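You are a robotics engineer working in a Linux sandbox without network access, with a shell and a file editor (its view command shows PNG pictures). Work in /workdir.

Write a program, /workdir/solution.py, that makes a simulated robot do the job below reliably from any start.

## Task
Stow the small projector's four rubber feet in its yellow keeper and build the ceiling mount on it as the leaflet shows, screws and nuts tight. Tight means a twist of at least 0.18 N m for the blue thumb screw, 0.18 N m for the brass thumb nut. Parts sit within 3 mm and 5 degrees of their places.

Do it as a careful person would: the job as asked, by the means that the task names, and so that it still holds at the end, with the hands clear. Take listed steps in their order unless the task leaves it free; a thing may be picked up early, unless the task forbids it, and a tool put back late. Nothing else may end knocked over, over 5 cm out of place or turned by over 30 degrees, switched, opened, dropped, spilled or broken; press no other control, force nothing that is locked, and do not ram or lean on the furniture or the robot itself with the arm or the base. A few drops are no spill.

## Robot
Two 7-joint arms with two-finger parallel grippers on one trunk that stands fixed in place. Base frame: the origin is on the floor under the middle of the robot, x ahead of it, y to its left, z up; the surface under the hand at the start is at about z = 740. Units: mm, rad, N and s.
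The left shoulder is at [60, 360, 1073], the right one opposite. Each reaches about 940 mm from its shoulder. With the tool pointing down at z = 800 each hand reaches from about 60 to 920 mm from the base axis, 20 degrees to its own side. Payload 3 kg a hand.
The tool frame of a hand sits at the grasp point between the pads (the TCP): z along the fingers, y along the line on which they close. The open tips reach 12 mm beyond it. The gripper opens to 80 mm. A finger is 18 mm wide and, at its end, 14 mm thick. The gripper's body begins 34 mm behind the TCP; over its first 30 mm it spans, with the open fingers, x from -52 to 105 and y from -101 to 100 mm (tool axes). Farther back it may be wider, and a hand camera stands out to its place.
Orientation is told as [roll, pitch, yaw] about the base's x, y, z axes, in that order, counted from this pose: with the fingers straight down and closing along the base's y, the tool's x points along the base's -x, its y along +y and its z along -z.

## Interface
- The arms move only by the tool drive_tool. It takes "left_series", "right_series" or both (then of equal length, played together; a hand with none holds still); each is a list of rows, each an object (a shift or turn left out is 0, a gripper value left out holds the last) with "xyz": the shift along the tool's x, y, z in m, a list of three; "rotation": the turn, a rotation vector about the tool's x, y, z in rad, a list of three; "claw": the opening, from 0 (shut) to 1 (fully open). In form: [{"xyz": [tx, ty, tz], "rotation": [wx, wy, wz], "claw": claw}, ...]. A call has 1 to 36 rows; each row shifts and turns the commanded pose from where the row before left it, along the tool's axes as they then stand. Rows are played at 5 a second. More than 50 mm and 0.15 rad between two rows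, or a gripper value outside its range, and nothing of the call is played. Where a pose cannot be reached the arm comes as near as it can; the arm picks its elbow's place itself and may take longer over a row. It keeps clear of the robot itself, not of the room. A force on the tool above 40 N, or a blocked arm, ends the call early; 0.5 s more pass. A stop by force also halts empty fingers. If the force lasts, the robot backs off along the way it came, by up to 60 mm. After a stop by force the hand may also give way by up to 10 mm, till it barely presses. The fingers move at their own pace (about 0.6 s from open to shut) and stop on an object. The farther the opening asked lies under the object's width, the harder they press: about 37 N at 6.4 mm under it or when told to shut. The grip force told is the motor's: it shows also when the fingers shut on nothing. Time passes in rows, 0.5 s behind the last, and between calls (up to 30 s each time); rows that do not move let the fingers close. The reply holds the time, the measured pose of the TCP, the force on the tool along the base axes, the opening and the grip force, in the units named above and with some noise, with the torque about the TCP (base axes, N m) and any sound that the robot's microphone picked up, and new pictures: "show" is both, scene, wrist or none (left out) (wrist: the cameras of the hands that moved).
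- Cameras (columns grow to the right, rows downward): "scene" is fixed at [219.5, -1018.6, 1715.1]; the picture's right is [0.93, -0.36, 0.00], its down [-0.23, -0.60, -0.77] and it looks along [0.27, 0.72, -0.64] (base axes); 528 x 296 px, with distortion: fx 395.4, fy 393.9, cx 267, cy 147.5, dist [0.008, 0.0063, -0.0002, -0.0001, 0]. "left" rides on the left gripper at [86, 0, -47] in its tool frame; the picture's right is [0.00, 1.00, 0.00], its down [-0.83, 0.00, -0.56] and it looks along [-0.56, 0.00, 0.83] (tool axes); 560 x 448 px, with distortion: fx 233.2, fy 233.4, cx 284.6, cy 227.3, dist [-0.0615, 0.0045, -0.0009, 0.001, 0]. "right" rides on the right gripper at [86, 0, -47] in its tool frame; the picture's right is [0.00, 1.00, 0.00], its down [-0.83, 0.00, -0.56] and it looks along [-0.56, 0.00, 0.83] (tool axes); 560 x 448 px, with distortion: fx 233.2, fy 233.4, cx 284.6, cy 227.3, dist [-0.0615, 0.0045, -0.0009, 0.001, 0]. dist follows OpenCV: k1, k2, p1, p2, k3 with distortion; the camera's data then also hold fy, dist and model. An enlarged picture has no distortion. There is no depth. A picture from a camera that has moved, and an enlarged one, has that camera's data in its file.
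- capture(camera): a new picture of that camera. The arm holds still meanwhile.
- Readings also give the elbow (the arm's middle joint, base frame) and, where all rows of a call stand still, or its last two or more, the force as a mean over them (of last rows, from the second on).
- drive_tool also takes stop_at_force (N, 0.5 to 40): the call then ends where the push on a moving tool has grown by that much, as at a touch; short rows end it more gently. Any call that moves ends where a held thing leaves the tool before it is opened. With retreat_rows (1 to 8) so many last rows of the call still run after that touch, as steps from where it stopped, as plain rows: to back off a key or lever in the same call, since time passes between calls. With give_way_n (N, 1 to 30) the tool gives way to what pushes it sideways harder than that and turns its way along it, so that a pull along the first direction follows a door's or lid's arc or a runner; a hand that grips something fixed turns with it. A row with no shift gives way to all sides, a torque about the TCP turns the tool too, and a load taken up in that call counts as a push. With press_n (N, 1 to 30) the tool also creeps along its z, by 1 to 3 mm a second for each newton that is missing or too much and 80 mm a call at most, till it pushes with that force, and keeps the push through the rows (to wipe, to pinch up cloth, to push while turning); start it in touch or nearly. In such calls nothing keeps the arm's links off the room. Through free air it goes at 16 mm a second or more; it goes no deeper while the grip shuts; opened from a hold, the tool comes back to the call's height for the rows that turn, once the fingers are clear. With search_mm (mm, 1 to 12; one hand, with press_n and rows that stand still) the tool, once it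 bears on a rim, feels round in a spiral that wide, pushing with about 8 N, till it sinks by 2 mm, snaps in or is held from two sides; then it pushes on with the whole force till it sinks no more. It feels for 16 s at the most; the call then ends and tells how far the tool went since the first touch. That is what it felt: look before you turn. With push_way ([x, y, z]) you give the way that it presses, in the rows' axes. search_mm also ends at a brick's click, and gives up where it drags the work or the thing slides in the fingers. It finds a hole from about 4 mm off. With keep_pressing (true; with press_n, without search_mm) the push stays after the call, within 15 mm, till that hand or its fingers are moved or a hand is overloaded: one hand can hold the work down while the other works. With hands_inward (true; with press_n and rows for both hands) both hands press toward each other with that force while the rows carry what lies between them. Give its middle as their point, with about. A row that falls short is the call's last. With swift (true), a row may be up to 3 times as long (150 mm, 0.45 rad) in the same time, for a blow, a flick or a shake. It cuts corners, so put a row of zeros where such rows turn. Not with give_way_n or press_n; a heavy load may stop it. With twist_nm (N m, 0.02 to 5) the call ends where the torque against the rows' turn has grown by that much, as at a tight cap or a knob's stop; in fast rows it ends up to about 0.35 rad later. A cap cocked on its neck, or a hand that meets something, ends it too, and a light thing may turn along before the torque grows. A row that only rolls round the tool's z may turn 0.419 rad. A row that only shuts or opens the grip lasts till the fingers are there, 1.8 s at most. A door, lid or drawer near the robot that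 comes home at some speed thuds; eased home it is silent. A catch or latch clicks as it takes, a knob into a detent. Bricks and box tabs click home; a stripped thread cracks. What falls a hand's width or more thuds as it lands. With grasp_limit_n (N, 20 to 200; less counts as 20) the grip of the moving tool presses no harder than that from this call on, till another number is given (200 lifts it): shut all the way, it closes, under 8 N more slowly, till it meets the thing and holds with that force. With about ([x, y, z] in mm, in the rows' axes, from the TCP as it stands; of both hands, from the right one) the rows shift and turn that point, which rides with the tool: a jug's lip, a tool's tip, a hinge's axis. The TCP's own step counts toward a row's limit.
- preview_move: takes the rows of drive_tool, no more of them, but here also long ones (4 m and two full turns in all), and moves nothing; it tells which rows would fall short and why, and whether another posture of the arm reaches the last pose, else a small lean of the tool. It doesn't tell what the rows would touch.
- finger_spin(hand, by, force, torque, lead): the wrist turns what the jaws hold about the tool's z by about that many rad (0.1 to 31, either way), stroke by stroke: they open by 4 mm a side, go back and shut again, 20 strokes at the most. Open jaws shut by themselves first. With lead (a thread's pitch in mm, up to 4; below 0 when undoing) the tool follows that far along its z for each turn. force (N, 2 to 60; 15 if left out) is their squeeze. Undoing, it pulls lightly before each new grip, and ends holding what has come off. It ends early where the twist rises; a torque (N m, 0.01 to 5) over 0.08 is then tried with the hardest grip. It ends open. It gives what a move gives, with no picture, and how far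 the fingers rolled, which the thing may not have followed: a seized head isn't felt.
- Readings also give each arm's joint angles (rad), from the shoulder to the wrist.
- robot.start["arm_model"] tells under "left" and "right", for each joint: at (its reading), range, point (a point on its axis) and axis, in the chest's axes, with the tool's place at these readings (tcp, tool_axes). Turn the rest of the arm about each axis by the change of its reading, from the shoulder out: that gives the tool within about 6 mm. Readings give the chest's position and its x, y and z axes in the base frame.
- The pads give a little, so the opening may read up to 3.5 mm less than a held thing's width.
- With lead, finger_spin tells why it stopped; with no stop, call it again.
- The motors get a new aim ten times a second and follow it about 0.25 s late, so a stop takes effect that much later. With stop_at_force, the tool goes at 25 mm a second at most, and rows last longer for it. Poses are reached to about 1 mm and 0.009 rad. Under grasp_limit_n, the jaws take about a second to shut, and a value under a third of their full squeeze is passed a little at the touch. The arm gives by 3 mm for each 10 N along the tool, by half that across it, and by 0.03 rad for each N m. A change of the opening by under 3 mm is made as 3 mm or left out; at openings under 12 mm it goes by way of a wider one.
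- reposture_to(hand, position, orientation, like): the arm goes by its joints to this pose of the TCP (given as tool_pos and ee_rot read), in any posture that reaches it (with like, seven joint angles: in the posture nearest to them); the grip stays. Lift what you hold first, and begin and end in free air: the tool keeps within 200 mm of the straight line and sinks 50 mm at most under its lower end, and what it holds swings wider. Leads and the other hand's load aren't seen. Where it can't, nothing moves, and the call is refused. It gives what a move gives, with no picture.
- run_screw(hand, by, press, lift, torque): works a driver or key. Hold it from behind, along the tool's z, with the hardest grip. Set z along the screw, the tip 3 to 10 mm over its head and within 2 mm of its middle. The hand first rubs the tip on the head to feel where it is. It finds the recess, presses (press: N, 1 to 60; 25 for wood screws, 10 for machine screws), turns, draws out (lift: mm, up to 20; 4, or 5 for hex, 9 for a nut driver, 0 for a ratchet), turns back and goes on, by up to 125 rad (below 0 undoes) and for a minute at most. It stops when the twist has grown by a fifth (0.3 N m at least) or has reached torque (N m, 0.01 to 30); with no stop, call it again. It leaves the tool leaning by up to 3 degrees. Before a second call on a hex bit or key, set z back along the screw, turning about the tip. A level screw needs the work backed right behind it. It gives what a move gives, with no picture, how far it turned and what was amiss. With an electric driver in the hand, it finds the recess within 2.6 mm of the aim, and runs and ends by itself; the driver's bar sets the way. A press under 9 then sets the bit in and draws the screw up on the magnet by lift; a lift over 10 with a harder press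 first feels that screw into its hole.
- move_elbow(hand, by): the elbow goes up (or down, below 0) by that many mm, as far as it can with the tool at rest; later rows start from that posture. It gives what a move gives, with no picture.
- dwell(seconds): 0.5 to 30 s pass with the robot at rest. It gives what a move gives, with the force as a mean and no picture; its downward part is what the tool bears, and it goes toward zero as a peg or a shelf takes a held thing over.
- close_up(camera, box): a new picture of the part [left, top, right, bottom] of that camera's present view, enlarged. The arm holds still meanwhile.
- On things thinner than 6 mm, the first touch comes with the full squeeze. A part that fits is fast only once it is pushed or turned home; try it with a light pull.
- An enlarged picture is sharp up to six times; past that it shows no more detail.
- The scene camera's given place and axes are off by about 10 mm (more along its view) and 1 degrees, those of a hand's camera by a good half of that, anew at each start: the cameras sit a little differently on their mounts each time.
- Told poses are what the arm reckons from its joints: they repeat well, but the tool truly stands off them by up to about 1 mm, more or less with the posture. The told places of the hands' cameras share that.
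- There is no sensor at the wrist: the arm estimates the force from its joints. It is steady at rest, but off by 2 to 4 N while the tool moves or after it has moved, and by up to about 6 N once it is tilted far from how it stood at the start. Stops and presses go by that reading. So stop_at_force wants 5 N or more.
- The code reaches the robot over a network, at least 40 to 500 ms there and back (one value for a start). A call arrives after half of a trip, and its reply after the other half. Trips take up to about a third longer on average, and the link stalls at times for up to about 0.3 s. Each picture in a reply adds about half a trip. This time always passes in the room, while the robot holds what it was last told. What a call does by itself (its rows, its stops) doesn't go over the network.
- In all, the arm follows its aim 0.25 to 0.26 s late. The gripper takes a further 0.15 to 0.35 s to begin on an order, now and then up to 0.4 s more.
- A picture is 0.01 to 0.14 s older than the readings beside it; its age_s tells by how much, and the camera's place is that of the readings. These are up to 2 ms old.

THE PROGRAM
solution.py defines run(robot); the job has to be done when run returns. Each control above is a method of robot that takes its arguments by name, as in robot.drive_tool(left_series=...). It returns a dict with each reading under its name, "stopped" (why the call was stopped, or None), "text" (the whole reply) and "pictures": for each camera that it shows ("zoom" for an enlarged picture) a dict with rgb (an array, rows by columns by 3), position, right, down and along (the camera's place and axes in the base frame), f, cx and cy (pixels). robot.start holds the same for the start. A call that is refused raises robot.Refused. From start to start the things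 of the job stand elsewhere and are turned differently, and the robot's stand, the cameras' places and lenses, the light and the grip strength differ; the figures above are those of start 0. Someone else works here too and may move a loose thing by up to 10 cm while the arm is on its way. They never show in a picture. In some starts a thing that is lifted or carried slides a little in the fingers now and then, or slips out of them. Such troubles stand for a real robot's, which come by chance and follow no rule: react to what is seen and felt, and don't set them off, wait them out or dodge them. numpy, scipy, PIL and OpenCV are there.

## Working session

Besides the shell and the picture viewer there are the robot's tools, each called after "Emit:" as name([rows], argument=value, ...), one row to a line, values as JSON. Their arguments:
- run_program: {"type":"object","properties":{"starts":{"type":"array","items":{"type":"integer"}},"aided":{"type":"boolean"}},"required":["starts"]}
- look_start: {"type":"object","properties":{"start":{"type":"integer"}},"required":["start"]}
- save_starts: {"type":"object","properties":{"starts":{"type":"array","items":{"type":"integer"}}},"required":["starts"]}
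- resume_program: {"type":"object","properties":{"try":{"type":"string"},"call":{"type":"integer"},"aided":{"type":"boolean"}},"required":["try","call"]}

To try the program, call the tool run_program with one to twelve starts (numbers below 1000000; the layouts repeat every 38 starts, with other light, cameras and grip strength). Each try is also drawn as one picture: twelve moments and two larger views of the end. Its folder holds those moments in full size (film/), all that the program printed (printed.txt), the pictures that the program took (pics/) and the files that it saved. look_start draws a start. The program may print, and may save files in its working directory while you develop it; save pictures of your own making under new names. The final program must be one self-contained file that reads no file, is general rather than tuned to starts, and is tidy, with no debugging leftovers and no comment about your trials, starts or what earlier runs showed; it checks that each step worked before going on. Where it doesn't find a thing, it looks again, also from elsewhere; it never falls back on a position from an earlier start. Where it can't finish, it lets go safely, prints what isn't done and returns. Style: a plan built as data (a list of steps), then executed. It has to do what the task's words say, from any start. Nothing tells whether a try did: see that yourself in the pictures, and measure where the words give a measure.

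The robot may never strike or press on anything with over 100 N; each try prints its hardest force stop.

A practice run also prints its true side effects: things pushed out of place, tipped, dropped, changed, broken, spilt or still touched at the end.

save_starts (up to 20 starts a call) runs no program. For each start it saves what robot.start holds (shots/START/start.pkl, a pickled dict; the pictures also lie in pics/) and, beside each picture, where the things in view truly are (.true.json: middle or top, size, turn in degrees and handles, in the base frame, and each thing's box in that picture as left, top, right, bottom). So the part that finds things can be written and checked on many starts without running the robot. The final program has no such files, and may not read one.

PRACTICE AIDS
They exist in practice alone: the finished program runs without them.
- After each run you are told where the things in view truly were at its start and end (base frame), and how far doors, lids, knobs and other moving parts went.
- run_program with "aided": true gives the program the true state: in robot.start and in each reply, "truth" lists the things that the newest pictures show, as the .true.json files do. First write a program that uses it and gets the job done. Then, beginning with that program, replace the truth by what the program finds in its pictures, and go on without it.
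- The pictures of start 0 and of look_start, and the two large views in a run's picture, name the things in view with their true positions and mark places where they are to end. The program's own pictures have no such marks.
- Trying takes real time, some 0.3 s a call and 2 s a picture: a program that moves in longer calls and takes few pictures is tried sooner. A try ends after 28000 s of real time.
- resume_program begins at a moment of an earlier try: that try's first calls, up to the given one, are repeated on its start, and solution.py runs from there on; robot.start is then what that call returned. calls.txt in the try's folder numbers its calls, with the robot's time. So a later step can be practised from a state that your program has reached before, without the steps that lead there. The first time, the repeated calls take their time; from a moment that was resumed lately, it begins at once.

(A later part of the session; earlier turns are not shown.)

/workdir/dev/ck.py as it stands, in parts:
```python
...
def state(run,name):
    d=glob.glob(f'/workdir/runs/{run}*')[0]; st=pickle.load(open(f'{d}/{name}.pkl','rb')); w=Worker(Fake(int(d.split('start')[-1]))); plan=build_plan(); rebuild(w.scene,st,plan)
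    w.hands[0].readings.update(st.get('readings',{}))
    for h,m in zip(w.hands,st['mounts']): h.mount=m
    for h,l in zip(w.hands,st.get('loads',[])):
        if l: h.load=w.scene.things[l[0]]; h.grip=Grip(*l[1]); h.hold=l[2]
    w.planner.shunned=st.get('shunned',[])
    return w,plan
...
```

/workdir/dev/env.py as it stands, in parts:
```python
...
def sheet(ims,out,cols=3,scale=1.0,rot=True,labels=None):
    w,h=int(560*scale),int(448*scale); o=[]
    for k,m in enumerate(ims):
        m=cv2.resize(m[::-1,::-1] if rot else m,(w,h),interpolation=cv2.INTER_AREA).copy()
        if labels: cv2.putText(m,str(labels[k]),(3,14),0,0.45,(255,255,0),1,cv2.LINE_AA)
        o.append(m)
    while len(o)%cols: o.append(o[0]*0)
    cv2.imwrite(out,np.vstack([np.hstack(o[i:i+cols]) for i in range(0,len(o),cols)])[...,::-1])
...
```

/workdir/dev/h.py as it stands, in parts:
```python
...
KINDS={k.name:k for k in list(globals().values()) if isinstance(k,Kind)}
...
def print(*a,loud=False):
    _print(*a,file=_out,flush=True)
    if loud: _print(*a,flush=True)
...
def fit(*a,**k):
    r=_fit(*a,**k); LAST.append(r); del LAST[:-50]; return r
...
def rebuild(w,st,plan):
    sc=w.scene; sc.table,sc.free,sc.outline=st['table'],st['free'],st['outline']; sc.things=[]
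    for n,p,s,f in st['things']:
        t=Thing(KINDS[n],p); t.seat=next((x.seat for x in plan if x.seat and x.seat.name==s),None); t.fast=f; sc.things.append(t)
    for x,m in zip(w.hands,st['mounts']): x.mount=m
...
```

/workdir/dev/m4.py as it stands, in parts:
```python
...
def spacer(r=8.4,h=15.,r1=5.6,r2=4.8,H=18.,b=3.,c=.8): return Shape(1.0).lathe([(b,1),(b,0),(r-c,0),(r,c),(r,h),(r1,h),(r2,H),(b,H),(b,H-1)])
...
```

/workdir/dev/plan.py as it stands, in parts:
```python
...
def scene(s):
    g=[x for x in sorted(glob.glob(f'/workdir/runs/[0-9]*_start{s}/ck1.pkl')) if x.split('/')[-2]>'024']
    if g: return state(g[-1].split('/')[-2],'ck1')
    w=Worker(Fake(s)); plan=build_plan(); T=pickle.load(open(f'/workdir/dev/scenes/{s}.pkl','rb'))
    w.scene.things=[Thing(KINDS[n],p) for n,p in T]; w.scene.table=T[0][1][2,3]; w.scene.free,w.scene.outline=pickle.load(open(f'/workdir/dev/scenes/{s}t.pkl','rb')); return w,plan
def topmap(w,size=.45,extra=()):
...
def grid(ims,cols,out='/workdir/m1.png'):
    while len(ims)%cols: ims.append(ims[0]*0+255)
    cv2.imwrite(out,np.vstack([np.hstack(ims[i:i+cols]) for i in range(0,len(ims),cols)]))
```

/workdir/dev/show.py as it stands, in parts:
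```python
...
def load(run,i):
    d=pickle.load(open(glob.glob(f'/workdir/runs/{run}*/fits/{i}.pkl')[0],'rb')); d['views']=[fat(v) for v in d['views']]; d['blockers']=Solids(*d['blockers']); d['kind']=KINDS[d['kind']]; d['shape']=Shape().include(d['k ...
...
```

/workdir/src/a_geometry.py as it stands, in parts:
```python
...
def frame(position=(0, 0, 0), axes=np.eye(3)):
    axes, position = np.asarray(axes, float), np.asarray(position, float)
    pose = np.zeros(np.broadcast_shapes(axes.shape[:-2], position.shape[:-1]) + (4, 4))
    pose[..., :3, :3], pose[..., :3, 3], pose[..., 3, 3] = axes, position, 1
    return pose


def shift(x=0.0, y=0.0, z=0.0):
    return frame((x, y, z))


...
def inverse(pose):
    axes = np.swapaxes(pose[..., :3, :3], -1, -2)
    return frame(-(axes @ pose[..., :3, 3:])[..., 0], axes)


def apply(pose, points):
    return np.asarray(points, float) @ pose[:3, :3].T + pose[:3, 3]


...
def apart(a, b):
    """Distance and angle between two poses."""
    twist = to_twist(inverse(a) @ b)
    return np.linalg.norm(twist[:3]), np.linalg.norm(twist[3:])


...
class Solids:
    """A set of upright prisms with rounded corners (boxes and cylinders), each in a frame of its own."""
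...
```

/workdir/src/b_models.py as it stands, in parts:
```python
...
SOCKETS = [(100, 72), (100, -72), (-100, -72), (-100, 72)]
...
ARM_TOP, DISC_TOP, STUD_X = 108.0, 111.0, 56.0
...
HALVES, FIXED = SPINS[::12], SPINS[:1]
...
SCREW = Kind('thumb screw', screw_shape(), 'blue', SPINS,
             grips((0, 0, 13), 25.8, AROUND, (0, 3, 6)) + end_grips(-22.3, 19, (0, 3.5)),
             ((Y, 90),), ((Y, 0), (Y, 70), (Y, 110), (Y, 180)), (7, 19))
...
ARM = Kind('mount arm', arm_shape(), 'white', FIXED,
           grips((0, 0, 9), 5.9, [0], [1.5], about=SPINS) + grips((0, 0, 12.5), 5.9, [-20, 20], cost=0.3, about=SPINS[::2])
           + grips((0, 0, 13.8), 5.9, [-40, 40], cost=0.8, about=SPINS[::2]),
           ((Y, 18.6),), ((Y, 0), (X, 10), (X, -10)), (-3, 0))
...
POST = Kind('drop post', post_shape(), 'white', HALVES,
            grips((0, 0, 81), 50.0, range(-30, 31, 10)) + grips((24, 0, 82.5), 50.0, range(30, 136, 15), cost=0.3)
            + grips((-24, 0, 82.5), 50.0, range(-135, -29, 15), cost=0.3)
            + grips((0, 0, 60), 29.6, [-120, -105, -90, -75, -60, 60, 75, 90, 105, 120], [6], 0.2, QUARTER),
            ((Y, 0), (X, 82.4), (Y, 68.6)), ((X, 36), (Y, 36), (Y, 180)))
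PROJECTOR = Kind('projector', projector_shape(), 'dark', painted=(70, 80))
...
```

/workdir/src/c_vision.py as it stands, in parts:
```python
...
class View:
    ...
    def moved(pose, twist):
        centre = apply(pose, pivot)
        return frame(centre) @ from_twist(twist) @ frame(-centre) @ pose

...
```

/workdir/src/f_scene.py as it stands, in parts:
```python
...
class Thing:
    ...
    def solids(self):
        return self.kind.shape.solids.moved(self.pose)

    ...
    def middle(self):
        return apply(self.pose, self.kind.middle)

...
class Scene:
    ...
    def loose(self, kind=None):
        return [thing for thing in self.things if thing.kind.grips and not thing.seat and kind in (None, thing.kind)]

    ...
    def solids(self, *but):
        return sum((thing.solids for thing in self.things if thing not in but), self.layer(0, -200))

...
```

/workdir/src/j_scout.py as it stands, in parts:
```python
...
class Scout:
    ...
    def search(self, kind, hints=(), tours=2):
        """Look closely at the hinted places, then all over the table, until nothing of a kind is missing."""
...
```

View /workdir/m1.png

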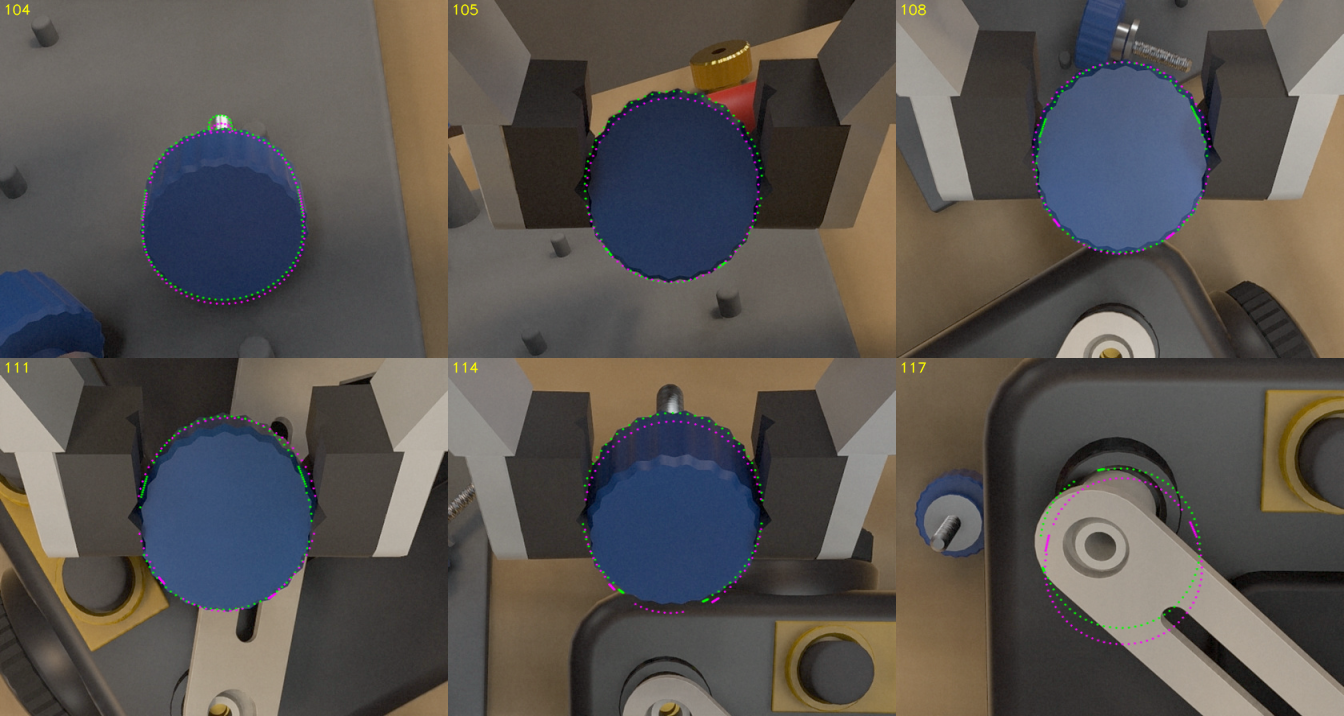

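```bash
cd /workdir; awk '/\[531 drive/,0' runs/031_start31/log.txt | cut -c1-200 | uniq | grep -v "fit#.*ok" | head -70; echo ======; awk '/STEP 30/,0' runs/031_start1/log.txt | cut -c1-200 | uniq | head -50
```

```text
   [531 drive_tool STOP: stopped in row 8 (right hand): the held thing left the tool; the commanded pose is now the measured one] [ 1.9  0.1 -0.2]
 SETBACK sb2 call 532: the thumb screw could not be lifted @ place>pick
  find#13 thumb screw x1 4v 1s 0.77(434,-7,750 76°)
   sits False out -94.42 aside 348.41 angle 90.4
 transfer thumb screw left [434.  -8. 750.] -> [609.  86. 848.] final lean [18, 60] w 25.8 cpu 77
   gap 24.1
  fit#134 measure_site spacer UNCLEAR sup 0.45 n 65 d [-0.26 -0.11  0.02] rot 0.0
   lowered touch [ 0.45 -0.41  0.89] [2.1 1.  3.8]
  fit#137 measure_site spacer UNCLEAR sup 0.71 n 13 d [ 0.23 -0.33  0.  ] rot 0.0
   sits True out 3.74 aside 0.74 angle 0.3
== checkpoint step 19 call 570 t 855.6 cpu 78
STEP 19 place thumb screw 4 in its socket
   sits False out -94.71 aside 262.94 angle 90.4
 transfer drop post left [759. 174. 784.] -> [ 345. -180.  739.] STOP lean [5, 29] w 50.0 cpu 91
   gap 50.2
   lowered NO TOUCH [0.08 0.28 0.78] [0.4 3.  5.7]
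 PULL left [683.77 -11.91 739.76] -> [695.01   4.64 739.76] 0 deg cpu 94
   gap 25.4
   projector moved by 10.1
   sits False out -93.84 aside 269.02 angle 90.4
 PULL left [689.77  -2.82 738.92] -> [686.15   4.58 738.92] 6 deg cpu 102
   gap 25.4
   projector moved by 7.6
   sits False out -93.97 aside 284.33 angle 90.4
 PULL left [682.86   3.54 739.05] -> [675.37   4.65 739.05] 6 deg cpu 110
   gap 25.4
   projector moved by 9.3
   sits False out -93.89 aside 299.50 angle 90.4
 SETBACK sb3 call 666: no way is found to make room @ place>way_out>make_room>drag
 SETBACK sb4 call 666: no way is found to make room @ place>way_out>make_room>drag
 SETBACK sb5 call 666: no way is found to make room @ place>way_out>make_room>drag
 SETBACK sb6 call 666: no way is found to make room @ place>way_out>make_room>drag
 SETBACK sb7 call 666: no way is found to make room @ place>way_out>make_room>drag
 SETBACK sb8 call 666: no way is found to make room @ place>way_out>make_room>drag
 SETBACK sb9 call 666: no way is found to make room @ place>way_out>make_room>drag
 SETBACK sb10 call 666: no way is found to make room @ place>way_out>make_room>drag
ENOUGH at 19 t 1084 cpu 423 | 10:spacer was not between jaws as planned | pull | 18:thumb screw could not be lifted | pull | pull | pull | 19:no way is found to make room | 19:no way is found to make 
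======
STEP 30 place the locking pin through the post
   sits False out -48.05 aside 363.03 angle 177.3
 PULL left [636.63   4.99 739.8 ] -> [610.09 -22.57 739.8 ] 4 deg cpu 129
  fit#230 measure_projector projector ok sup 0.69 n 367 d [ 0.05  0.14 -0.45] rot 0.1
   gap 25.3
  fit#231 locate_projector projector ok sup 0.21/0.78 n 843 d [ 9.1  10.52 -1.11] rot 0.7
   projector moved by 15.5
   sits False out -13.66 aside 347.35 angle 177.0
 PULL left [619.25 -11.75 738.24] -> [606.78 -27.39 738.24] 0 deg cpu 134
  fit#232 measure_projector projector ok sup 0.68/0.69 n 369 d [0.64 0.55 0.9 ] rot 0.0
   gap 25.4
  fit#233 locate_projector projector ok sup 0.24/0.78 n 846 d [ 6.4   8.71 -0.71] rot 0.6
   projector moved by 12.0
   sits False out -11.51 aside 341.27 angle 177.2
 PULL left [613.82 -18.02 738.43] -> [601.49 -33.77 738.44] 0 deg cpu 138
  fit#234 measure_projector projector ok sup 0.68 n 373 d [0.57 0.37 0.78] rot 0.0
   gap 25.3
  fit#235 locate_projector projector ok sup 0.24/0.78 n 844 d [ 5.49  8.69 -0.35] rot 0.3
   projector moved by 11.0
   sits False out -7.25 aside 334.95 angle 177.4
 transfer locking pin right [ 601. -338.  762.] -> [626. -24. 877.] final lean [28, 33] w 16.0 cpu 140
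  fit#236 sight locking pin ok sup 0.62 n 249 d [-0.01  1.18  0.84] rot 1.5
   gap 15.5
  fit#237 measure_hold locking pin ok sup 0.66/0.67 n 306 d [0.04 0.07 0.75] rot 0.7
   REFUSED after 1256 reposture_to was refused: it found no way there; nothing moved right [ 0.19  0.49  0.04  1.68 -0.2   0.93 -1.13] -> [0.26 1.09 0.23 0.75 0.22 1.69 0.35]
   REFUSED after 1257 reposture_to was refused: it found no way there; nothing moved right [ 0.19  0.46  0.05  1.66 -0.19  0.98 -1.14] -> [0.26 1.09 0.23 0.75 0.22 1.69 0.35]
   REFUSED after 1258 reposture_to was refused: it found no way there; nothing moved right [ 0.18  0.39  0.06  1.53 -0.18  1.18 -1.17] -> [0.26 1.09 0.23 0.75 0.22 1.69 0.35]
 SETBACK sb1 call 1258: the right arm finds no clear path @ place>travel>follow_path>follow_path>follow_path>follow_path
 transfer locking pin right [ 729. -246. 1062.] -> [ 397. -251.  748.] STOP lean [8, 21] w 16.0 cpu 142
  fit#238 measure_hold locking pin ok sup 0.58 n 306 d [-0.12 -0.    0.05] rot 0.3
   lowered touch [0.35 0.46 0.05] [-1.7 -2.  -2.4]
  fit#239 sight locking pin ok sup 0.59/0.64 n 335 d [ 1.8   0.37 -0.62] rot 2.7
   sits False out -218.30 aside 270.82 angle 33.5
 transfer locking pin right [ 392. -254.  747.] -> [626. -24. 877.] final lean [24, 33] w 16.0 cpu 143
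  fit#240 sight locking pin ok sup 0.69 n 317 d [-0.68 -0.2   0.43] rot 2.1
   gap 15.7
  fit#241 measure_hold locking pin ok sup 0.67 n 307 d [-0.07 -0.12  1.3 ] rot 2.2
 SETBACK sb2 call 1274: the right arm finds no clear path @ place>travel>follow_path
 transfer locking pin right [ 391. -254.  778.] -> [ 397. -251.  748.] STOP lean [26, 20] w 16.0 cpu 144
  fit#242 measure_hold locking pin ok sup 0.69 n 305 d [-0.05 -0.12  0.31] rot 0.5
   lowered touch [-0.17  0.35 -0.16] [-0.2 -0.8 -2.1]
  fit#243 sight locking pin ok sup 0.57/0.70 n 334 d [ 1.9  -0.77 -0.23] rot 4.8
   sits False out -218.68 aside 271.83 angle 31.9
 transfer locking pin right [ 392. -255.  747.] -> [626. -24. 877.] final lean [27, 33] w 16.0 cpu 145
  fit#244 sight locking pin ok sup 0.69 n 317 d [-0.29  0.09  0.31] rot 0.8
   gap 15.7
  fit#245 measure_hold locking pin ok sup 0.60 n 307 d [-0.23 -0.04  1.38] rot 1.4
 SETBACK sb3 call 1290: the right arm finds no clear path @ place>travel>follow_path
 transfer locking pin right [ 391. -256.  779.] -> [ 397. -251.  748.] STOP lean [28, 21] w 16.0 cpu 147
  fit#246 measure_hold locking pin ok sup 0.71 n 305 d [-0.09 -0.15  0.28] rot 0.5
```

```bash
cd /workdir; ls /tmp/stuck* ; cp /tmp/stuck*.pkl dev/ 2>/dev/null; cat > dev/t.py <<'E'
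exec(open('/workdir/dev/plan.py').read())
def stuck(s):
    w,plan=scene(s); st=pickle.load(open(f'/workdir/dev/stuck{s}.pkl','rb')); print(type(st), st.keys() if isinstance(st,dict) else len(st)); return st
print(str(stuck(5))[:600])
E
python dev/t.py; ls runs/*/ck1.pkl; ls dev/scenes
```

```text
/tmp/stuck12.pkl
/tmp/stuck13.pkl
/tmp/stuck15.pkl
/tmp/stuck16.pkl
/tmp/stuck32.pkl
/tmp/stuck5.pkl
<class 'dict'> dict_keys(['table', 'free', 'outline', 'things'])
{'table': np.float64(739.7222212256551), 'free': array([[ 315. , -315. ,   27.5],
       [ 315. , -300. ,   35. ],
       [ 315. , -285. ,   35. ],
       ...,
       [ 990. ,  555. ,   30. ],
       [ 990. ,  570. ,   30. ],
       [ 990. ,  585. ,   30. ]], shape=(1157, 3)), 'outline': array([[1017.5,  612.5],
       [1012.5,  617.5],
       [ 295. ,  617.5],
       [ 290. ,  612.5],
       [ 282.5,  505. ],
       [ 282.5, -335. ],
       [ 287.5, -340. ],
       [ 367.5, -340. ],
       [ 907.5, -337.5],
       [1012.5, -335. ],
       [1017.5, -330. ]]), 'things': [('projector', array([[ 
runs/016_start0/ck1.pkl
runs/016_start1/ck1.pkl
runs/017_start0/ck1.pkl
runs/017_start1/ck1.pkl
runs/024_start0/ck1.pkl
runs/024_start11/ck1.pkl
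runs/024_start21/ck1.pkl
runs/024_start4/ck1.pkl
runs/025_start0/ck1.pkl
runs/025_start11/ck1.pkl
runs/025_start21/ck1.pkl
runs/025_start4/ck1.pkl
runs/031_start1/ck1.pkl
runs/031_start24/ck1.pkl
runs/031_start31/ck1.pkl
runs/031_start9/ck1.pkl
0.pkl
0t.pkl
1.pkl
11.pkl
11t.pkl
12.pkl
12t.pkl
13.pkl
13t.pkl
15.pkl
15t.pkl
16.pkl
16t.pkl
1t.pkl
21.pkl
21t.pkl
24.pkl
24t.pkl
31.pkl
31t.pkl
32.pkl
32t.pkl
4.pkl
4t.pkl
5.pkl
5t.pkl
9.pkl
9t.pkl
```

```bash
cd /workdir; cat >> dev/plan.py <<'E'
def stuck(s):
    w,plan=scene(s); rebuild(w.scene,pickle.load(open(f'/workdir/dev/stuck{s}.pkl','rb')),plan); return w,plan
def label(im,t): cv2.putText(im,str(t),(5,18),0,.6,(0,0,0),2); return im
E
cat > dev/t.py <<'E'
exec(open('/workdir/dev/plan.py').read())
I=[]
for s in (5,12,13,15,32,16,('031_start31','sb3'),('031_start9','sb4')):
    w,plan=stuck(s) if isinstance(s,int) else state(*s)
    im=topmap(w,.7); I.append(label(im[20:480,120:770].copy(),s))
    print(s,[(t.kind.name,t.middle.round()) for t in w.scene.loose(SCREW)+w.scene.loose(POST)])
grid(I,3)
E
python dev/t.py
```

```text
5 [('thumb screw', array([857.,  23., 753.])), ('drop post', array([843., 395., 792.]))]
12 [('thumb screw', array([ 741., -284.,  757.])), ('drop post', array([933., 212., 768.]))]
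13 [('thumb screw', array([883.,  96., 753.])), ('drop post', array([909., 454., 784.]))]
15 [('thumb screw', array([ 730., -271.,  758.])), ('drop post', array([420., 540., 769.]))]
32 [('thumb screw', array([ 761., -192.,  757.])), ('drop post', array([909.,  78., 783.]))]
16 [('drop post', array([822., 254., 782.]))]
('031_start31', 'sb3') [('thumb screw', array([ 868., -147.,  751.])), ('drop post', array([ 345., -179.,  784.]))]
('031_start9', 'sb4') [('thumb screw', array([639., -59., 760.])), ('drop post', array([894., 384., 783.]))]
```

View /workdir/m1.png

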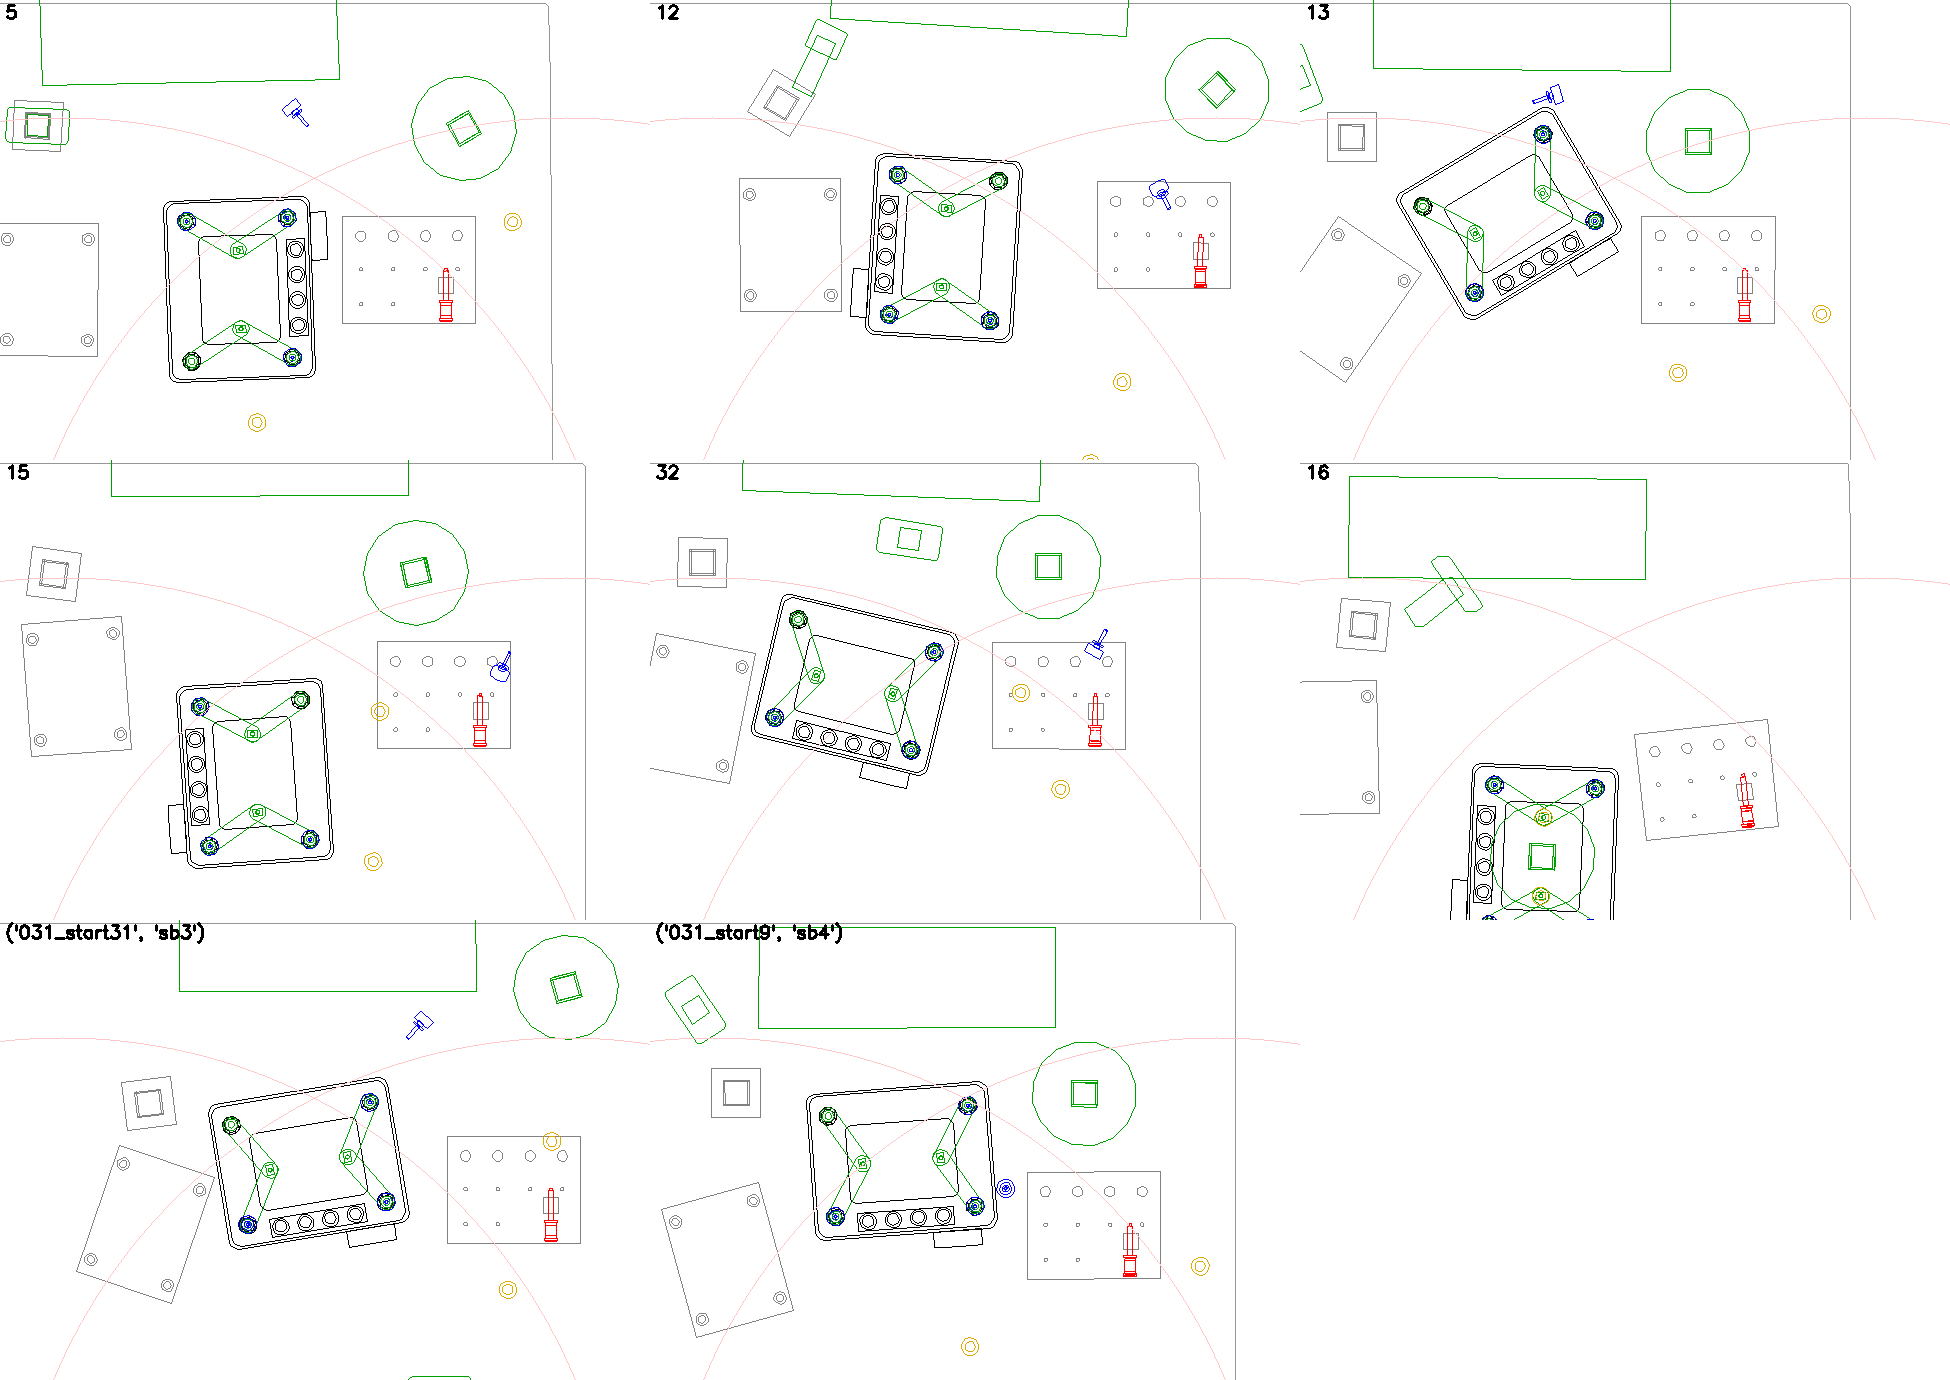

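```bash
cd /workdir
awk '/STEP 14/,/STEP 18/' runs/031_start24/log.txt | cut -c1-180 | grep -v "checkpoint"; cat dev/x4.py; ls runs/032* runs/033* | head -40
```

```text
STEP 14 place arm 1 on its spacers
   sits False out -87.74 aside 107.85 angle 19.2
 transfer mount arm left [575. 527. 757.] -> [561. 234. 847.] final lean [11, 0] w 5.9 cpu 79
  fit#88 sight mount arm ok sup 0.85 n 448 d [ 0.67 -0.46 -0.19] rot 0.2
   gap 5.0
  fit#89 measure_hold mount arm ok sup 0.85 n 413 d [-0.11 -0.2   0.1 ] rot 0.5
  fit#90 measure_projector projector ok sup 0.77 n 628 d [ 0.16 -0.31  0.03] rot 0.1
  fit#91 measure_site spacer ok sup 0.86 n 166 d [ 0.05 -0.15  0.01] rot 0.0
  fit#92 measure_site spacer ok sup 0.87 n 144 d [-0.    0.04  0.01] rot 0.0
  fit#93 measure_hold mount arm ok sup 0.89 n 413 d [-0.01  0.05  0.01] rot 0.3
   lowered NO TOUCH [0.18 0.39 0.35] [1.  0.3 4.3]
  fit#94 measure_projector projector ok sup 0.78 n 253 d [0.15 0.54 0.18] rot 0.0
  fit#95 measure_projector projector ok sup 0.76 n 449 d [ 0.02 -0.42  0.12] rot 0.0
  fit#96 measure_site spacer UNCLEAR sup 0.90 n 11 d [ 0.07 -0.06 -0.  ] rot 0.0
  fit#97 measure_site spacer UNCLEAR sup 0.00 n 0 d [0. 0. 0.] rot 0.0
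  fit#98 measure_seated mount arm ok sup 0.88 n 448 d [-0.04 -0.17  0.24] rot 0.4
   sits True out 0.24 aside 0.18 angle 0.4
  fit#99 measure_seated mount arm ok sup 0.87 n 448 d [-0.07 -0.19  0.03] rot 0.0
STEP 15 place arm 2 on its spacers
   sits False out -88.08 aside 263.57 angle 178.8
 transfer mount arm left [543. 363. 757.] -> [566. 122. 848.] final lean [19, 0] w 5.9 cpu 80
  fit#100 sight mount arm ok sup 0.80 n 447 d [ 0.32 -0.27 -0.09] rot 0.7
   gap 5.0
  fit#101 measure_hold mount arm ok sup 0.89 n 407 d [-0.14  0.2  -0.  ] rot 0.7
  fit#102 measure_projector projector ok sup 0.75 n 730 d [ 0.13 -0.22 -0.22] rot 0.1
  fit#103 measure_site spacer ok sup 0.83 n 159 d [0.02 0.22 0.03] rot 0.0
  fit#104 measure_site spacer ok sup 0.88 n 171 d [-0.03 -0.08  0.03] rot 0.0
  fit#105 measure_hold mount arm ok sup 0.84 n 407 d [-0.02 -0.09 -0.01] rot 0.1
   lowered NO TOUCH [-0.22  0.28  0.  ] [-0.3  0.   7.6]
  fit#106 measure_projector projector ok sup 0.67 n 276 d [-0.07  0.32 -0.25] rot 0.1
  fit#107 measure_projector projector ok sup 0.68 n 359 d [-0.22 -0.09 -0.16] rot 0.1
  fit#108 measure_site spacer UNCLEAR sup 0.72/0.82 n 14 d [-0.15  0.22 -0.  ] rot 0.0
  fit#109 measure_site spacer ok sup 0.86 n 63 d [-0.1  -0.17  0.03] rot 0.0
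  fit#110 measure_seated mount arm ok sup 0.76 n 447 d [-0.11 -0.07  0.47] rot 0.5
   sits True out 0.47 aside 0.13 angle 0.5
  fit#111 measure_seated mount arm ok sup 0.75 n 447 d [0.01 0.02 0.1 ] rot 0.1
STEP 16 place thumb screw 1 in its socket
   sits False out -92.60 aside 310.19 angle 90.0
 transfer thumb screw left [312. 117. 753.] -> [488. 276. 847.] final lean [30, 60] w 25.8 cpu 82
  fit#112 sight thumb screw ok sup 0.78 n 251 d [-0.26  0.14  0.36] rot 1.3
   gap 24.0
  fit#113 measure_hold thumb screw ok sup 0.76 n 230 d [-0.05  0.18 -0.88] rot 1.5
  fit#114 measure_projector projector ok sup 0.55/0.71 n 462 d [0.24 0.07 0.73] rot 0.0
  fit#115 measure_site spacer ok sup 0.84 n 35 d [-0.06 -0.04  0.  ] rot 0.0
  fit#116 measure_hold thumb screw ok sup 0.78 n 228 d [-0.1  -0.25  0.08] rot 0.2
   lowered touch [0.14 0.17 0.32] [ 0.4 -2.5  3.9]
  fit#117 measure_projector projector ok sup 0.74 n 351 d [0.07 1.07 0.08] rot 0.2
  fit#118 measure_site spacer ok sup 0.87 n 36 d [ 0.03 -0.59 -0.  ] rot 0.0
  fit#119 measure_seated thumb screw ok sup 0.82 n 202 d [-0.04  0.2   0.09] rot 0.4
   sits True out 3.29 aside 0.20 angle 0.4
STEP 17 place thumb screw 2 in its socket
   sits False out -93.38 aside 169.50 angle 90.0
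 transfer thumb screw left [ 547. -230.  752.] -> [632. 281. 848.] final lean [30, 59] w 25.8 cpu 84
  fit#120 sight thumb screw ok sup 0.72 n 218 d [-0.18 -0.19  0.49] rot 0.3
   gap 24.2
  fit#121 measure_hold thumb screw ok sup 0.73 n 233 d [-0.21 -0.14 -0.84] rot 0.1
  fit#122 measure_projector projector ok sup 0.67 n 540 d [-0.18 -0.55 -0.15] rot 0.2
  fit#123 measure_site spacer ok sup 0.89 n 35 d [-0.07 -0.18  0.  ] rot 0.0
  fit#124 measure_hold thumb screw ok sup 0.72 n 234 d [-0.1 -0.3  0.1] rot 0.2
   lowered NO TOUCH [ 0.62  0.05 -0.83] [ 0.1 -3.1  6.3]
  fit#125 measure_projector projector ok sup 0.54/0.55 n 338 d [ 0.3  -0.09 -0.07] rot 0.1
  fit#126 measure_projector projector ok sup 0.49/0.50 n 478 d [-0.1   0.9   0.22] rot 0.0
  fit#127 measure_site spacer ok sup 0.91 n 38 d [ 0.34 -0.11  0.03] rot 0.0
  fit#128 measure_seated thumb screw ok sup 0.80 n 177 d [ 0.02  0.14 -0.31] rot 0.6
   sits True out 2.89 aside 0.14 angle 0.6
STEP 18 place thumb screw 3 in its socket
PICS=[]; OFF=[(0.9,0),(-0.9,0),(0,0.9)]; N=[0]
def shot(hand,site,label):
    v=hand.look(site.marks[0]-3*Z,14); im=v.rgb[:,:,::-1].copy(); p=v.project(site.marks[0]-3*Z); s=v.scale(site.marks[0])
    im=cv2.resize(cv2.getRectSubPix(im,(int(30*s),int(30*s)),tuple(map(float,p))),(200,200)); f=hand.reading('ft_force')
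    if v.pose[2,1]>0: im=im[::-1,::-1].copy()
    cv2.putText(im,'%s %.1f F%.0f,%.0f,%.0f'%(label,hand.pose[2,3]-800,*f),(2,14),0,.45,(0,255,255),1); PICS.append(im)
_lower=Worker.lower
def lower(self,hand,site):
    if not len(site.marks): return _lower(self,hand,site)
    o=np.r_[OFF[N[0]],0]; N[0]+=1
    def tool(height): return frame(o-height*site.way)@site.pose@inverse(hand.hold)
    hand.move(tool(site.depth+8),tool(site.depth+3),step=8,stop_at_force=11)
    for h in (12,4,1.5,-0.5,-2.5):
        st=hand.move(tool(h),step=2.5,stop_at_force=9); shot(hand,site,'h%d%s'%(h,'S'*bool(st)))
    hand.jaws(35); shot(hand,site,'open')
    cv2.imwrite('/workdir/m1.png',np.vstack([np.hstack((PICS+[PICS[0]*0]*24)[i:i+6]) for i in (0,6,12)]))
    return True
Worker.lower=lower; LASTSTEP=20
runs/032_start24:
calls.txt
ck17.pkl
film
film.png
fits
log.txt
pics
printed.txt
solution.py

runs/033_start24:
calls.txt
ck17.pkl
ck18.pkl
ck19.pkl
ck20.pkl
film
film.png
fits
log.txt
pics
printed.txt
solution.py
```

```bash
cd /workdir; cat > dev/t.py <<'E'
exec(open('/workdir/dev/plan.py').read())
import re
for run in ('031_start24','031_start1','031_start9','031_start31','025_start0','025_start4','025_start11','025_start21'):
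    L=open(f'/workdir/runs/{run}/log.txt').read().split('\n'); step=0; last=None; n=Counter()
    for l in L:
        if l.startswith('STEP'): step=int(l.split()[1])
        m=re.search(r'fit#(\d+) (\w+) (.*?) (ok|FAIL|UNC)',l)
        if not m: continue
        if m[2]=='measure_projector': last=int(m[1])
        if m[2]=='measure_seated' and 'screw' in m[3] and 16<=step<=23 and n[step]<1:
            n[step]+=1; d=load(run,last); k=(step-16)%4; P=d['new']; parts=d['parts']
            nom=HALVES[k//2]@shift(STUD_X,0,ARM_TOP); end=np.r_[SOCKETS[k],ARM_TOP]; loc=apply(inverse(nom),end)
            arm=min([T for nn,T in parts if nn=='mount arm'],key=lambda T:apart(T,nom)[0])
            bl=d['blockers']+PROJECTOR.shape.solids.moved(P)+sum([KINDS[nn].shape.solids.moved(P@T) for nn,T in parts if T is not arm],Solids())+SCREW.shape.solids.moved(P@frame(end+3*Z))
            f=[fit(ARM.shape,P@arm,d['views'],(1.5,1.5,1,.015,.015,.015),bl,s,r) for s,r in((0,1.2),(4,2.))]; b=max(f,key=evidence)
            e=apply(inverse(P)@b.pose,loc)-end
            print(run,step,'%.2f %.2f n%d'%(f[0].support,f[1].support,b.count),e,'%.1f'%np.linalg.norm(e))
E
python dev/t.py
```

```text
031_start24 16 0.80 0.80 n270 [-1.53  0.78  0.17] 1.7
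031_start24 17 0.54 0.56 n552 [-1.05  0.17 -0.37] 1.1
031_start24 18 0.87 0.87 n528 [ 0.74 -0.64 -0.13] 1.0
031_start24 19 0.81 0.81 n238 [ 0.82 -1.64  0.92] 2.0
031_start24 20 0.80 0.81 n485 [-0.28 -0.45 -0.4 ] 0.7
031_start24 21 0.32 0.81 n482 [-2.37 -0.16  2.45] 3.4
031_start1 16 0.51 0.51 n480 [ 2.22 -0.62 -0.56] 2.4
031_start1 17 0.88 0.88 n529 [-0.34 -0.17  0.47] 0.6
031_start1 18 0.88 0.88 n505 [-0.35  0.25  0.44] 0.6
031_start1 19 0.83 0.83 n724 [ 0.44 -0.08  0.01] 0.4
031_start1 20 0.59 0.93 n239 [-3.63  0.28  2.45] 4.4
031_start1 21 0.85 0.85 n493 [ 0.83 -0.71  0.96] 1.5
031_start1 22 0.85 0.85 n367 [-0.68 -0.34  1.53] 1.7
031_start1 23 0.84 0.84 n508 [-0.62  0.08  1.21] 1.4
031_start9 16 0.76 0.76 n335 [-0.49  0.96  0.14] 1.1
031_start9 17 0.24 0.31 n480 [ 0.66 -3.12  0.04] 3.2
031_start9 18 0.82 0.82 n493 [2.74 1.95 1.71] 3.8
031_start31 16 0.92 0.92 n557 [0.14 0.64 0.03] 0.7
031_start31 17 0.83 0.82 n539 [-0.98  0.53  0.39] 1.2
031_start31 18 0.82 0.82 n511 [-0.11 -0.18  0.09] 0.2
025_start0 16 0.76 0.76 n519 [ 1.84 -0.83  0.11] 2.0
025_start0 17 0.87 0.87 n440 [ 0.05 -0.39  0.39] 0.6
025_start0 18 0.89 0.89 n561 [-0.2   0.68  0.33] 0.8
025_start0 19 0.80 0.80 n547 [-0.1   0.98  0.04] 1.0
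025_start0 20 0.87 0.87 n467 [0.75 0.54 0.75] 1.2
025_start0 21 0.78 0.78 n423 [0.23 0.1  0.37] 0.4
025_start0 22 0.80 0.80 n485 [-0.17  0.35  0.87] 0.9
025_start0 23 0.77 0.77 n436 [-0.03  1.    0.6 ] 1.2
025_start4 16 0.78 0.78 n533 [-0.09  0.23  0.45] 0.5
025_start4 17 0.75 0.79 n333 [-1.39  0.4  -0.  ] 1.4
025_start4 18 0.86 0.86 n518 [-0.8  -0.67  0.74] 1.3
025_start4 19 0.80 0.79 n543 [ 0.1  -0.21  0.26] 0.3
025_start4 20 0.81 0.81 n497 [-0.01  0.6   1.22] 1.4
025_start4 21 0.85 0.85 n329 [-0.19 -0.15  1.65] 1.7
025_start4 22 0.75 0.75 n452 [-0.87 -0.26  0.26] 0.9
025_start4 23 0.86 0.86 n339 [-1.   -0.12  1.03] 1.4
025_start11 16 0.88 0.88 n396 [0.5  0.48 0.25] 0.7
025_start11 17 0.83 0.83 n605 [ 0.07  0.87 -0.04] 0.9
025_start11 18 0.89 0.91 n505 [-0.72  1.06  2.6 ] 2.9
025_start11 19 0.77 0.77 n508 [-0.45  0.06  0.26] 0.5
025_start11 20 0.78 0.78 n496 [0.15 1.21 0.69] 1.4
025_start11 21 0.96 0.96 n226 [-0.34  0.45  1.42] 1.5
025_start11 22 0.23 0.86 n464 [ 3.16 -0.15  3.7 ] 4.9
025_start11 23 0.79 0.79 n459 [-1.15  1.39  0.99] 2.1
025_start21 16 0.89 0.89 n505 [ 0.65 -0.2   0.23] 0.7
025_start21 17 0.77 0.77 n511 [-1.78  0.74  0.25] 1.9
025_start21 18 0.82 0.82 n328 [1.11 0.27 0.22] 1.2
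025_start21 19 0.92 0.92 n529 [-0.7  -0.1  -0.03] 0.7
025_start21 20 0.83 0.92 n497 [ 1.01 -0.57  0.9 ] 1.5
025_start21 21 0.81 0.81 n509 [-0.15 -0.26  0.25] 0.4
025_start21 22 0.89 0.89 n510 [ 0.69  0.27 -0.11] 0.7
025_start21 23 0.77 0.77 n496 [-0.1  -0.43  1.06] 1.1
```

```bash
cd /workdir; awk '/STEP 16/,/STEP 17/' runs/031_start1/log.txt | cut -c1-180 | grep -v "checkpoint";awk '/STEP 20/,/STEP 21/' runs/031_start1/log.txt | cut -c1-250 | grep -v "checkpoint"; echo; awk '/STEP 18/,/STEP 19/' runs/025_start11/log.txt | cut -c1-180 | grep -v "checkpoint";awk '/STEP 22/,/STEP 23/' runs/025_start11/log.txt | cut -c1-180 | grep -v "checkpoint"
```

```text
STEP 16 place thumb screw 1 in its socket
   sits False out -94.37 aside 107.89 angle 90.4
 transfer thumb screw right [ 735. -427.  752.] -> [710. -95. 848.] final lean [29, 60] w 25.8 cpu 67
  fit#104 sight thumb screw ok sup 0.73 n 249 d [-0.49  0.62  0.85] rot 1.1
   gap 24.4
  fit#105 measure_hold thumb screw ok sup 0.76 n 247 d [-0.22  0.29 -0.27] rot 0.4
  fit#106 measure_projector projector ok sup 0.68/0.69 n 490 d [ 0.2  -1.2  -0.87] rot 0.2
  fit#107 measure_site spacer ok sup 0.94 n 35 d [ 0.09 -0.17  0.  ] rot 0.0
  fit#108 measure_hold thumb screw ok sup 0.72 n 232 d [-0.22  0.5   0.05] rot 0.4
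   lowered NO TOUCH [-0.32  0.42  0.78] [-3.7 -0.7  4.5]
  fit#109 measure_projector projector ok sup 0.59 n 389 d [-0.22  0.23 -0.17] rot 0.1
  fit#110 measure_projector projector ok sup 0.49 n 421 d [-0.1  -0.26  0.07] rot 0.1
  fit#111 measure_site spacer ok sup 0.91 n 61 d [ 0.02 -0.03 -0.04] rot 0.0
  fit#112 measure_seated thumb screw ok sup 0.78 n 175 d [ 0.41 -0.19 -0.33] rot 0.7
   sits True out 2.87 aside 0.45 angle 0.7
STEP 17 place thumb screw 2 in its socket
STEP 20 tighten thumb screw 1 in its socket
  fit#142 measure_projector projector ok sup 0.43 n 304 d [0.24 0.96 0.26] rot 0.0
  fit#143 measure_site spacer UNCLEAR sup 0.00 n 0 d [0. 0. 0.] rot 0.0
  fit#144 measure_seated thumb screw ok sup 0.81 n 114 d [-0.04  0.3   0.64] rot 0.3
   sits True out 3.84 aside 0.30 angle 0.3
   strokes 22 0/18 13/13 *0/-1 9/1 -5/8 -17/-8 -11/7 5/-10 -2/-2 -15/6 10/7 -5/-4 3/-5 8/3 -9/8 3/-6 0/9 -5/2 -7/5 6/-2 44/12 *28/-10 [-1.   1.1  0.9]
  fit#145 measure_projector projector ok sup 0.66/0.67 n 336 d [-0.91 -0.11 -0.98] rot 0.3
  fit#146 measure_site spacer UNCLEAR sup 0.00 n 0 d [0. 0. 0.] rot 0.0
  fit#147 measure_seated thumb screw ok sup 0.75 n 118 d [0.42 0.22 2.35] rot 0.2
   sits False out 2.35 aside 0.48 angle 0.2
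   sits True out 2.35 aside 0.48 angle 0.2
  fit#148 measure_projector projector ok sup 0.75 n 314 d [-0.18  0.1   0.33] rot 0.0
  fit#149 measure_site spacer UNCLEAR sup 0.00 n 0 d [0. 0. 0.] rot 0.0
  fit#150 measure_seated thumb screw ok sup 0.77 n 118 d [ 0.2   0.44 -1.04] rot 0.7
   sits True out 2.16 aside 0.49 angle 0.7
   strokes 2 21/10 *33/3 [-0.8  1.9  0. ]
  fit#151 measure_projector projector ok sup 0.78 n 335 d [-0.02 -0.28  0.08] rot 0.1
  fit#152 measure_site spacer UNCLEAR sup 0.00 n 0 d [0. 0. 0.] rot 0.0
  fit#153 measure_seated thumb screw ok sup 0.76 n 118 d [0.17 0.24 1.4 ] rot 1.9
   sits True out 1.40 aside 0.30 angle 1.9
  fit#154 measure_seated thumb screw ok sup 0.74 n 118 d [ 1.07 -0.5   0.07] rot 0.0
STEP 21 tighten thumb screw 2 in its socket

STEP 18 place thumb screw 3 in its socket
   sits False out -94.08 aside 126.76 angle 90.3
 transfer thumb screw right [531. -81. 752.] -> [561.  42. 848.] final lean [15, 75] w 25.8 cpu 46
  fit#124 sight thumb screw ok sup 0.76 n 158 d [0.06 0.25 0.21] rot 0.5
   gap 24.0
  fit#125 measure_hold thumb screw ok sup 0.82 n 80 d [ 0.13 -0.46  0.59] rot 0.6
  fit#126 measure_projector projector ok sup 0.77 n 597 d [-0.84 -0.78 -0.11] rot 0.3
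  fit#127 measure_site spacer ok sup 0.87 n 62 d [-0.46 -0.17  0.01] rot 0.0
  fit#128 measure_hold thumb screw ok sup 0.70/0.69 n 83 d [-1.37  0.82 -0.72] rot 8.3
   lowered NO TOUCH [-0.4   0.67  0.89] [-2.3  1.1  3.8]
  fit#129 measure_projector projector ok sup 0.59/0.63 n 332 d [ 3.15 -0.65 -0.36] rot 0.1
  fit#130 measure_projector projector ok sup 0.49/0.54 n 425 d [ 0.85 -0.74 -0.78] rot 0.3
  fit#131 measure_site spacer UNCLEAR sup 0.34/0.69 n 13 d [-0.93 -0.98 -0.  ] rot 0.0
  fit#132 measure_seated thumb screw ok sup 0.26/0.69 n 120 d [-1.54  0.09 -1.99] rot 1.7
   sits True out 1.21 aside 1.54 angle 1.7
STEP 19 place thumb screw 4 in its socket
STEP 22 tighten thumb screw 3 in its socket
  fit#165 measure_projector projector ok sup 0.44 n 454 d [-0.44  0.06 -0.35] rot 0.1
  fit#166 measure_site spacer UNCLEAR sup 0.00/0.68 n 6 d [-0.18 -0.03  0.  ] rot 0.0
  fit#167 measure_seated thumb screw ok sup 0.76 n 118 d [0.62 0.31 1.15] rot 0.4
   sits True out 4.35 aside 0.69 angle 0.4
   spin[618] 15.7 rad z 866.30 [-1.5 -1.2 -2.7] None 
   spin[619] 8.6 rad z 865.30 [-1.9 -1.5 -1.5] the twist at the wrist rose to the torque asked for 
  fit#168 measure_projector projector ok sup 0.54/0.56 n 459 d [-0.68  0.05  0.88] rot 0.1
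  fit#169 measure_site spacer UNCLEAR sup 0.81 n 13 d [ 0.42 -0.06 -0.02] rot 0.0
  fit#170 measure_seated thumb screw ok sup 0.76 n 108 d [ 0.23 -0.07 -1.38] rot 0.3
   sits True out -1.38 aside 0.24 angle 0.3
  fit#171 measure_seated thumb screw ok sup 0.75/0.74 n 120 d [ 1.2  -0.47 -0.05] rot 0.0
STEP 23 tighten thumb screw 4 in its socket
```

```bash
cd /workdir; cat > dev/t.py <<'E'
exec(open('/workdir/dev/plan.py').read())
I=[];L=[]
for run,ids in (('031_start1',(106,109,110,142,145,151)),('025_start11',(126,129,130,165,168,168))):
    for i in ids:
        d=load(run,i); v=d['views'][0]; I.append(v.rgb[:,:,::-1].copy()); L.append(i)
sheet(I,'/workdir/m1.png',4,.8,labels=L)
E
python dev/t.py
```

```text
(no output)
```

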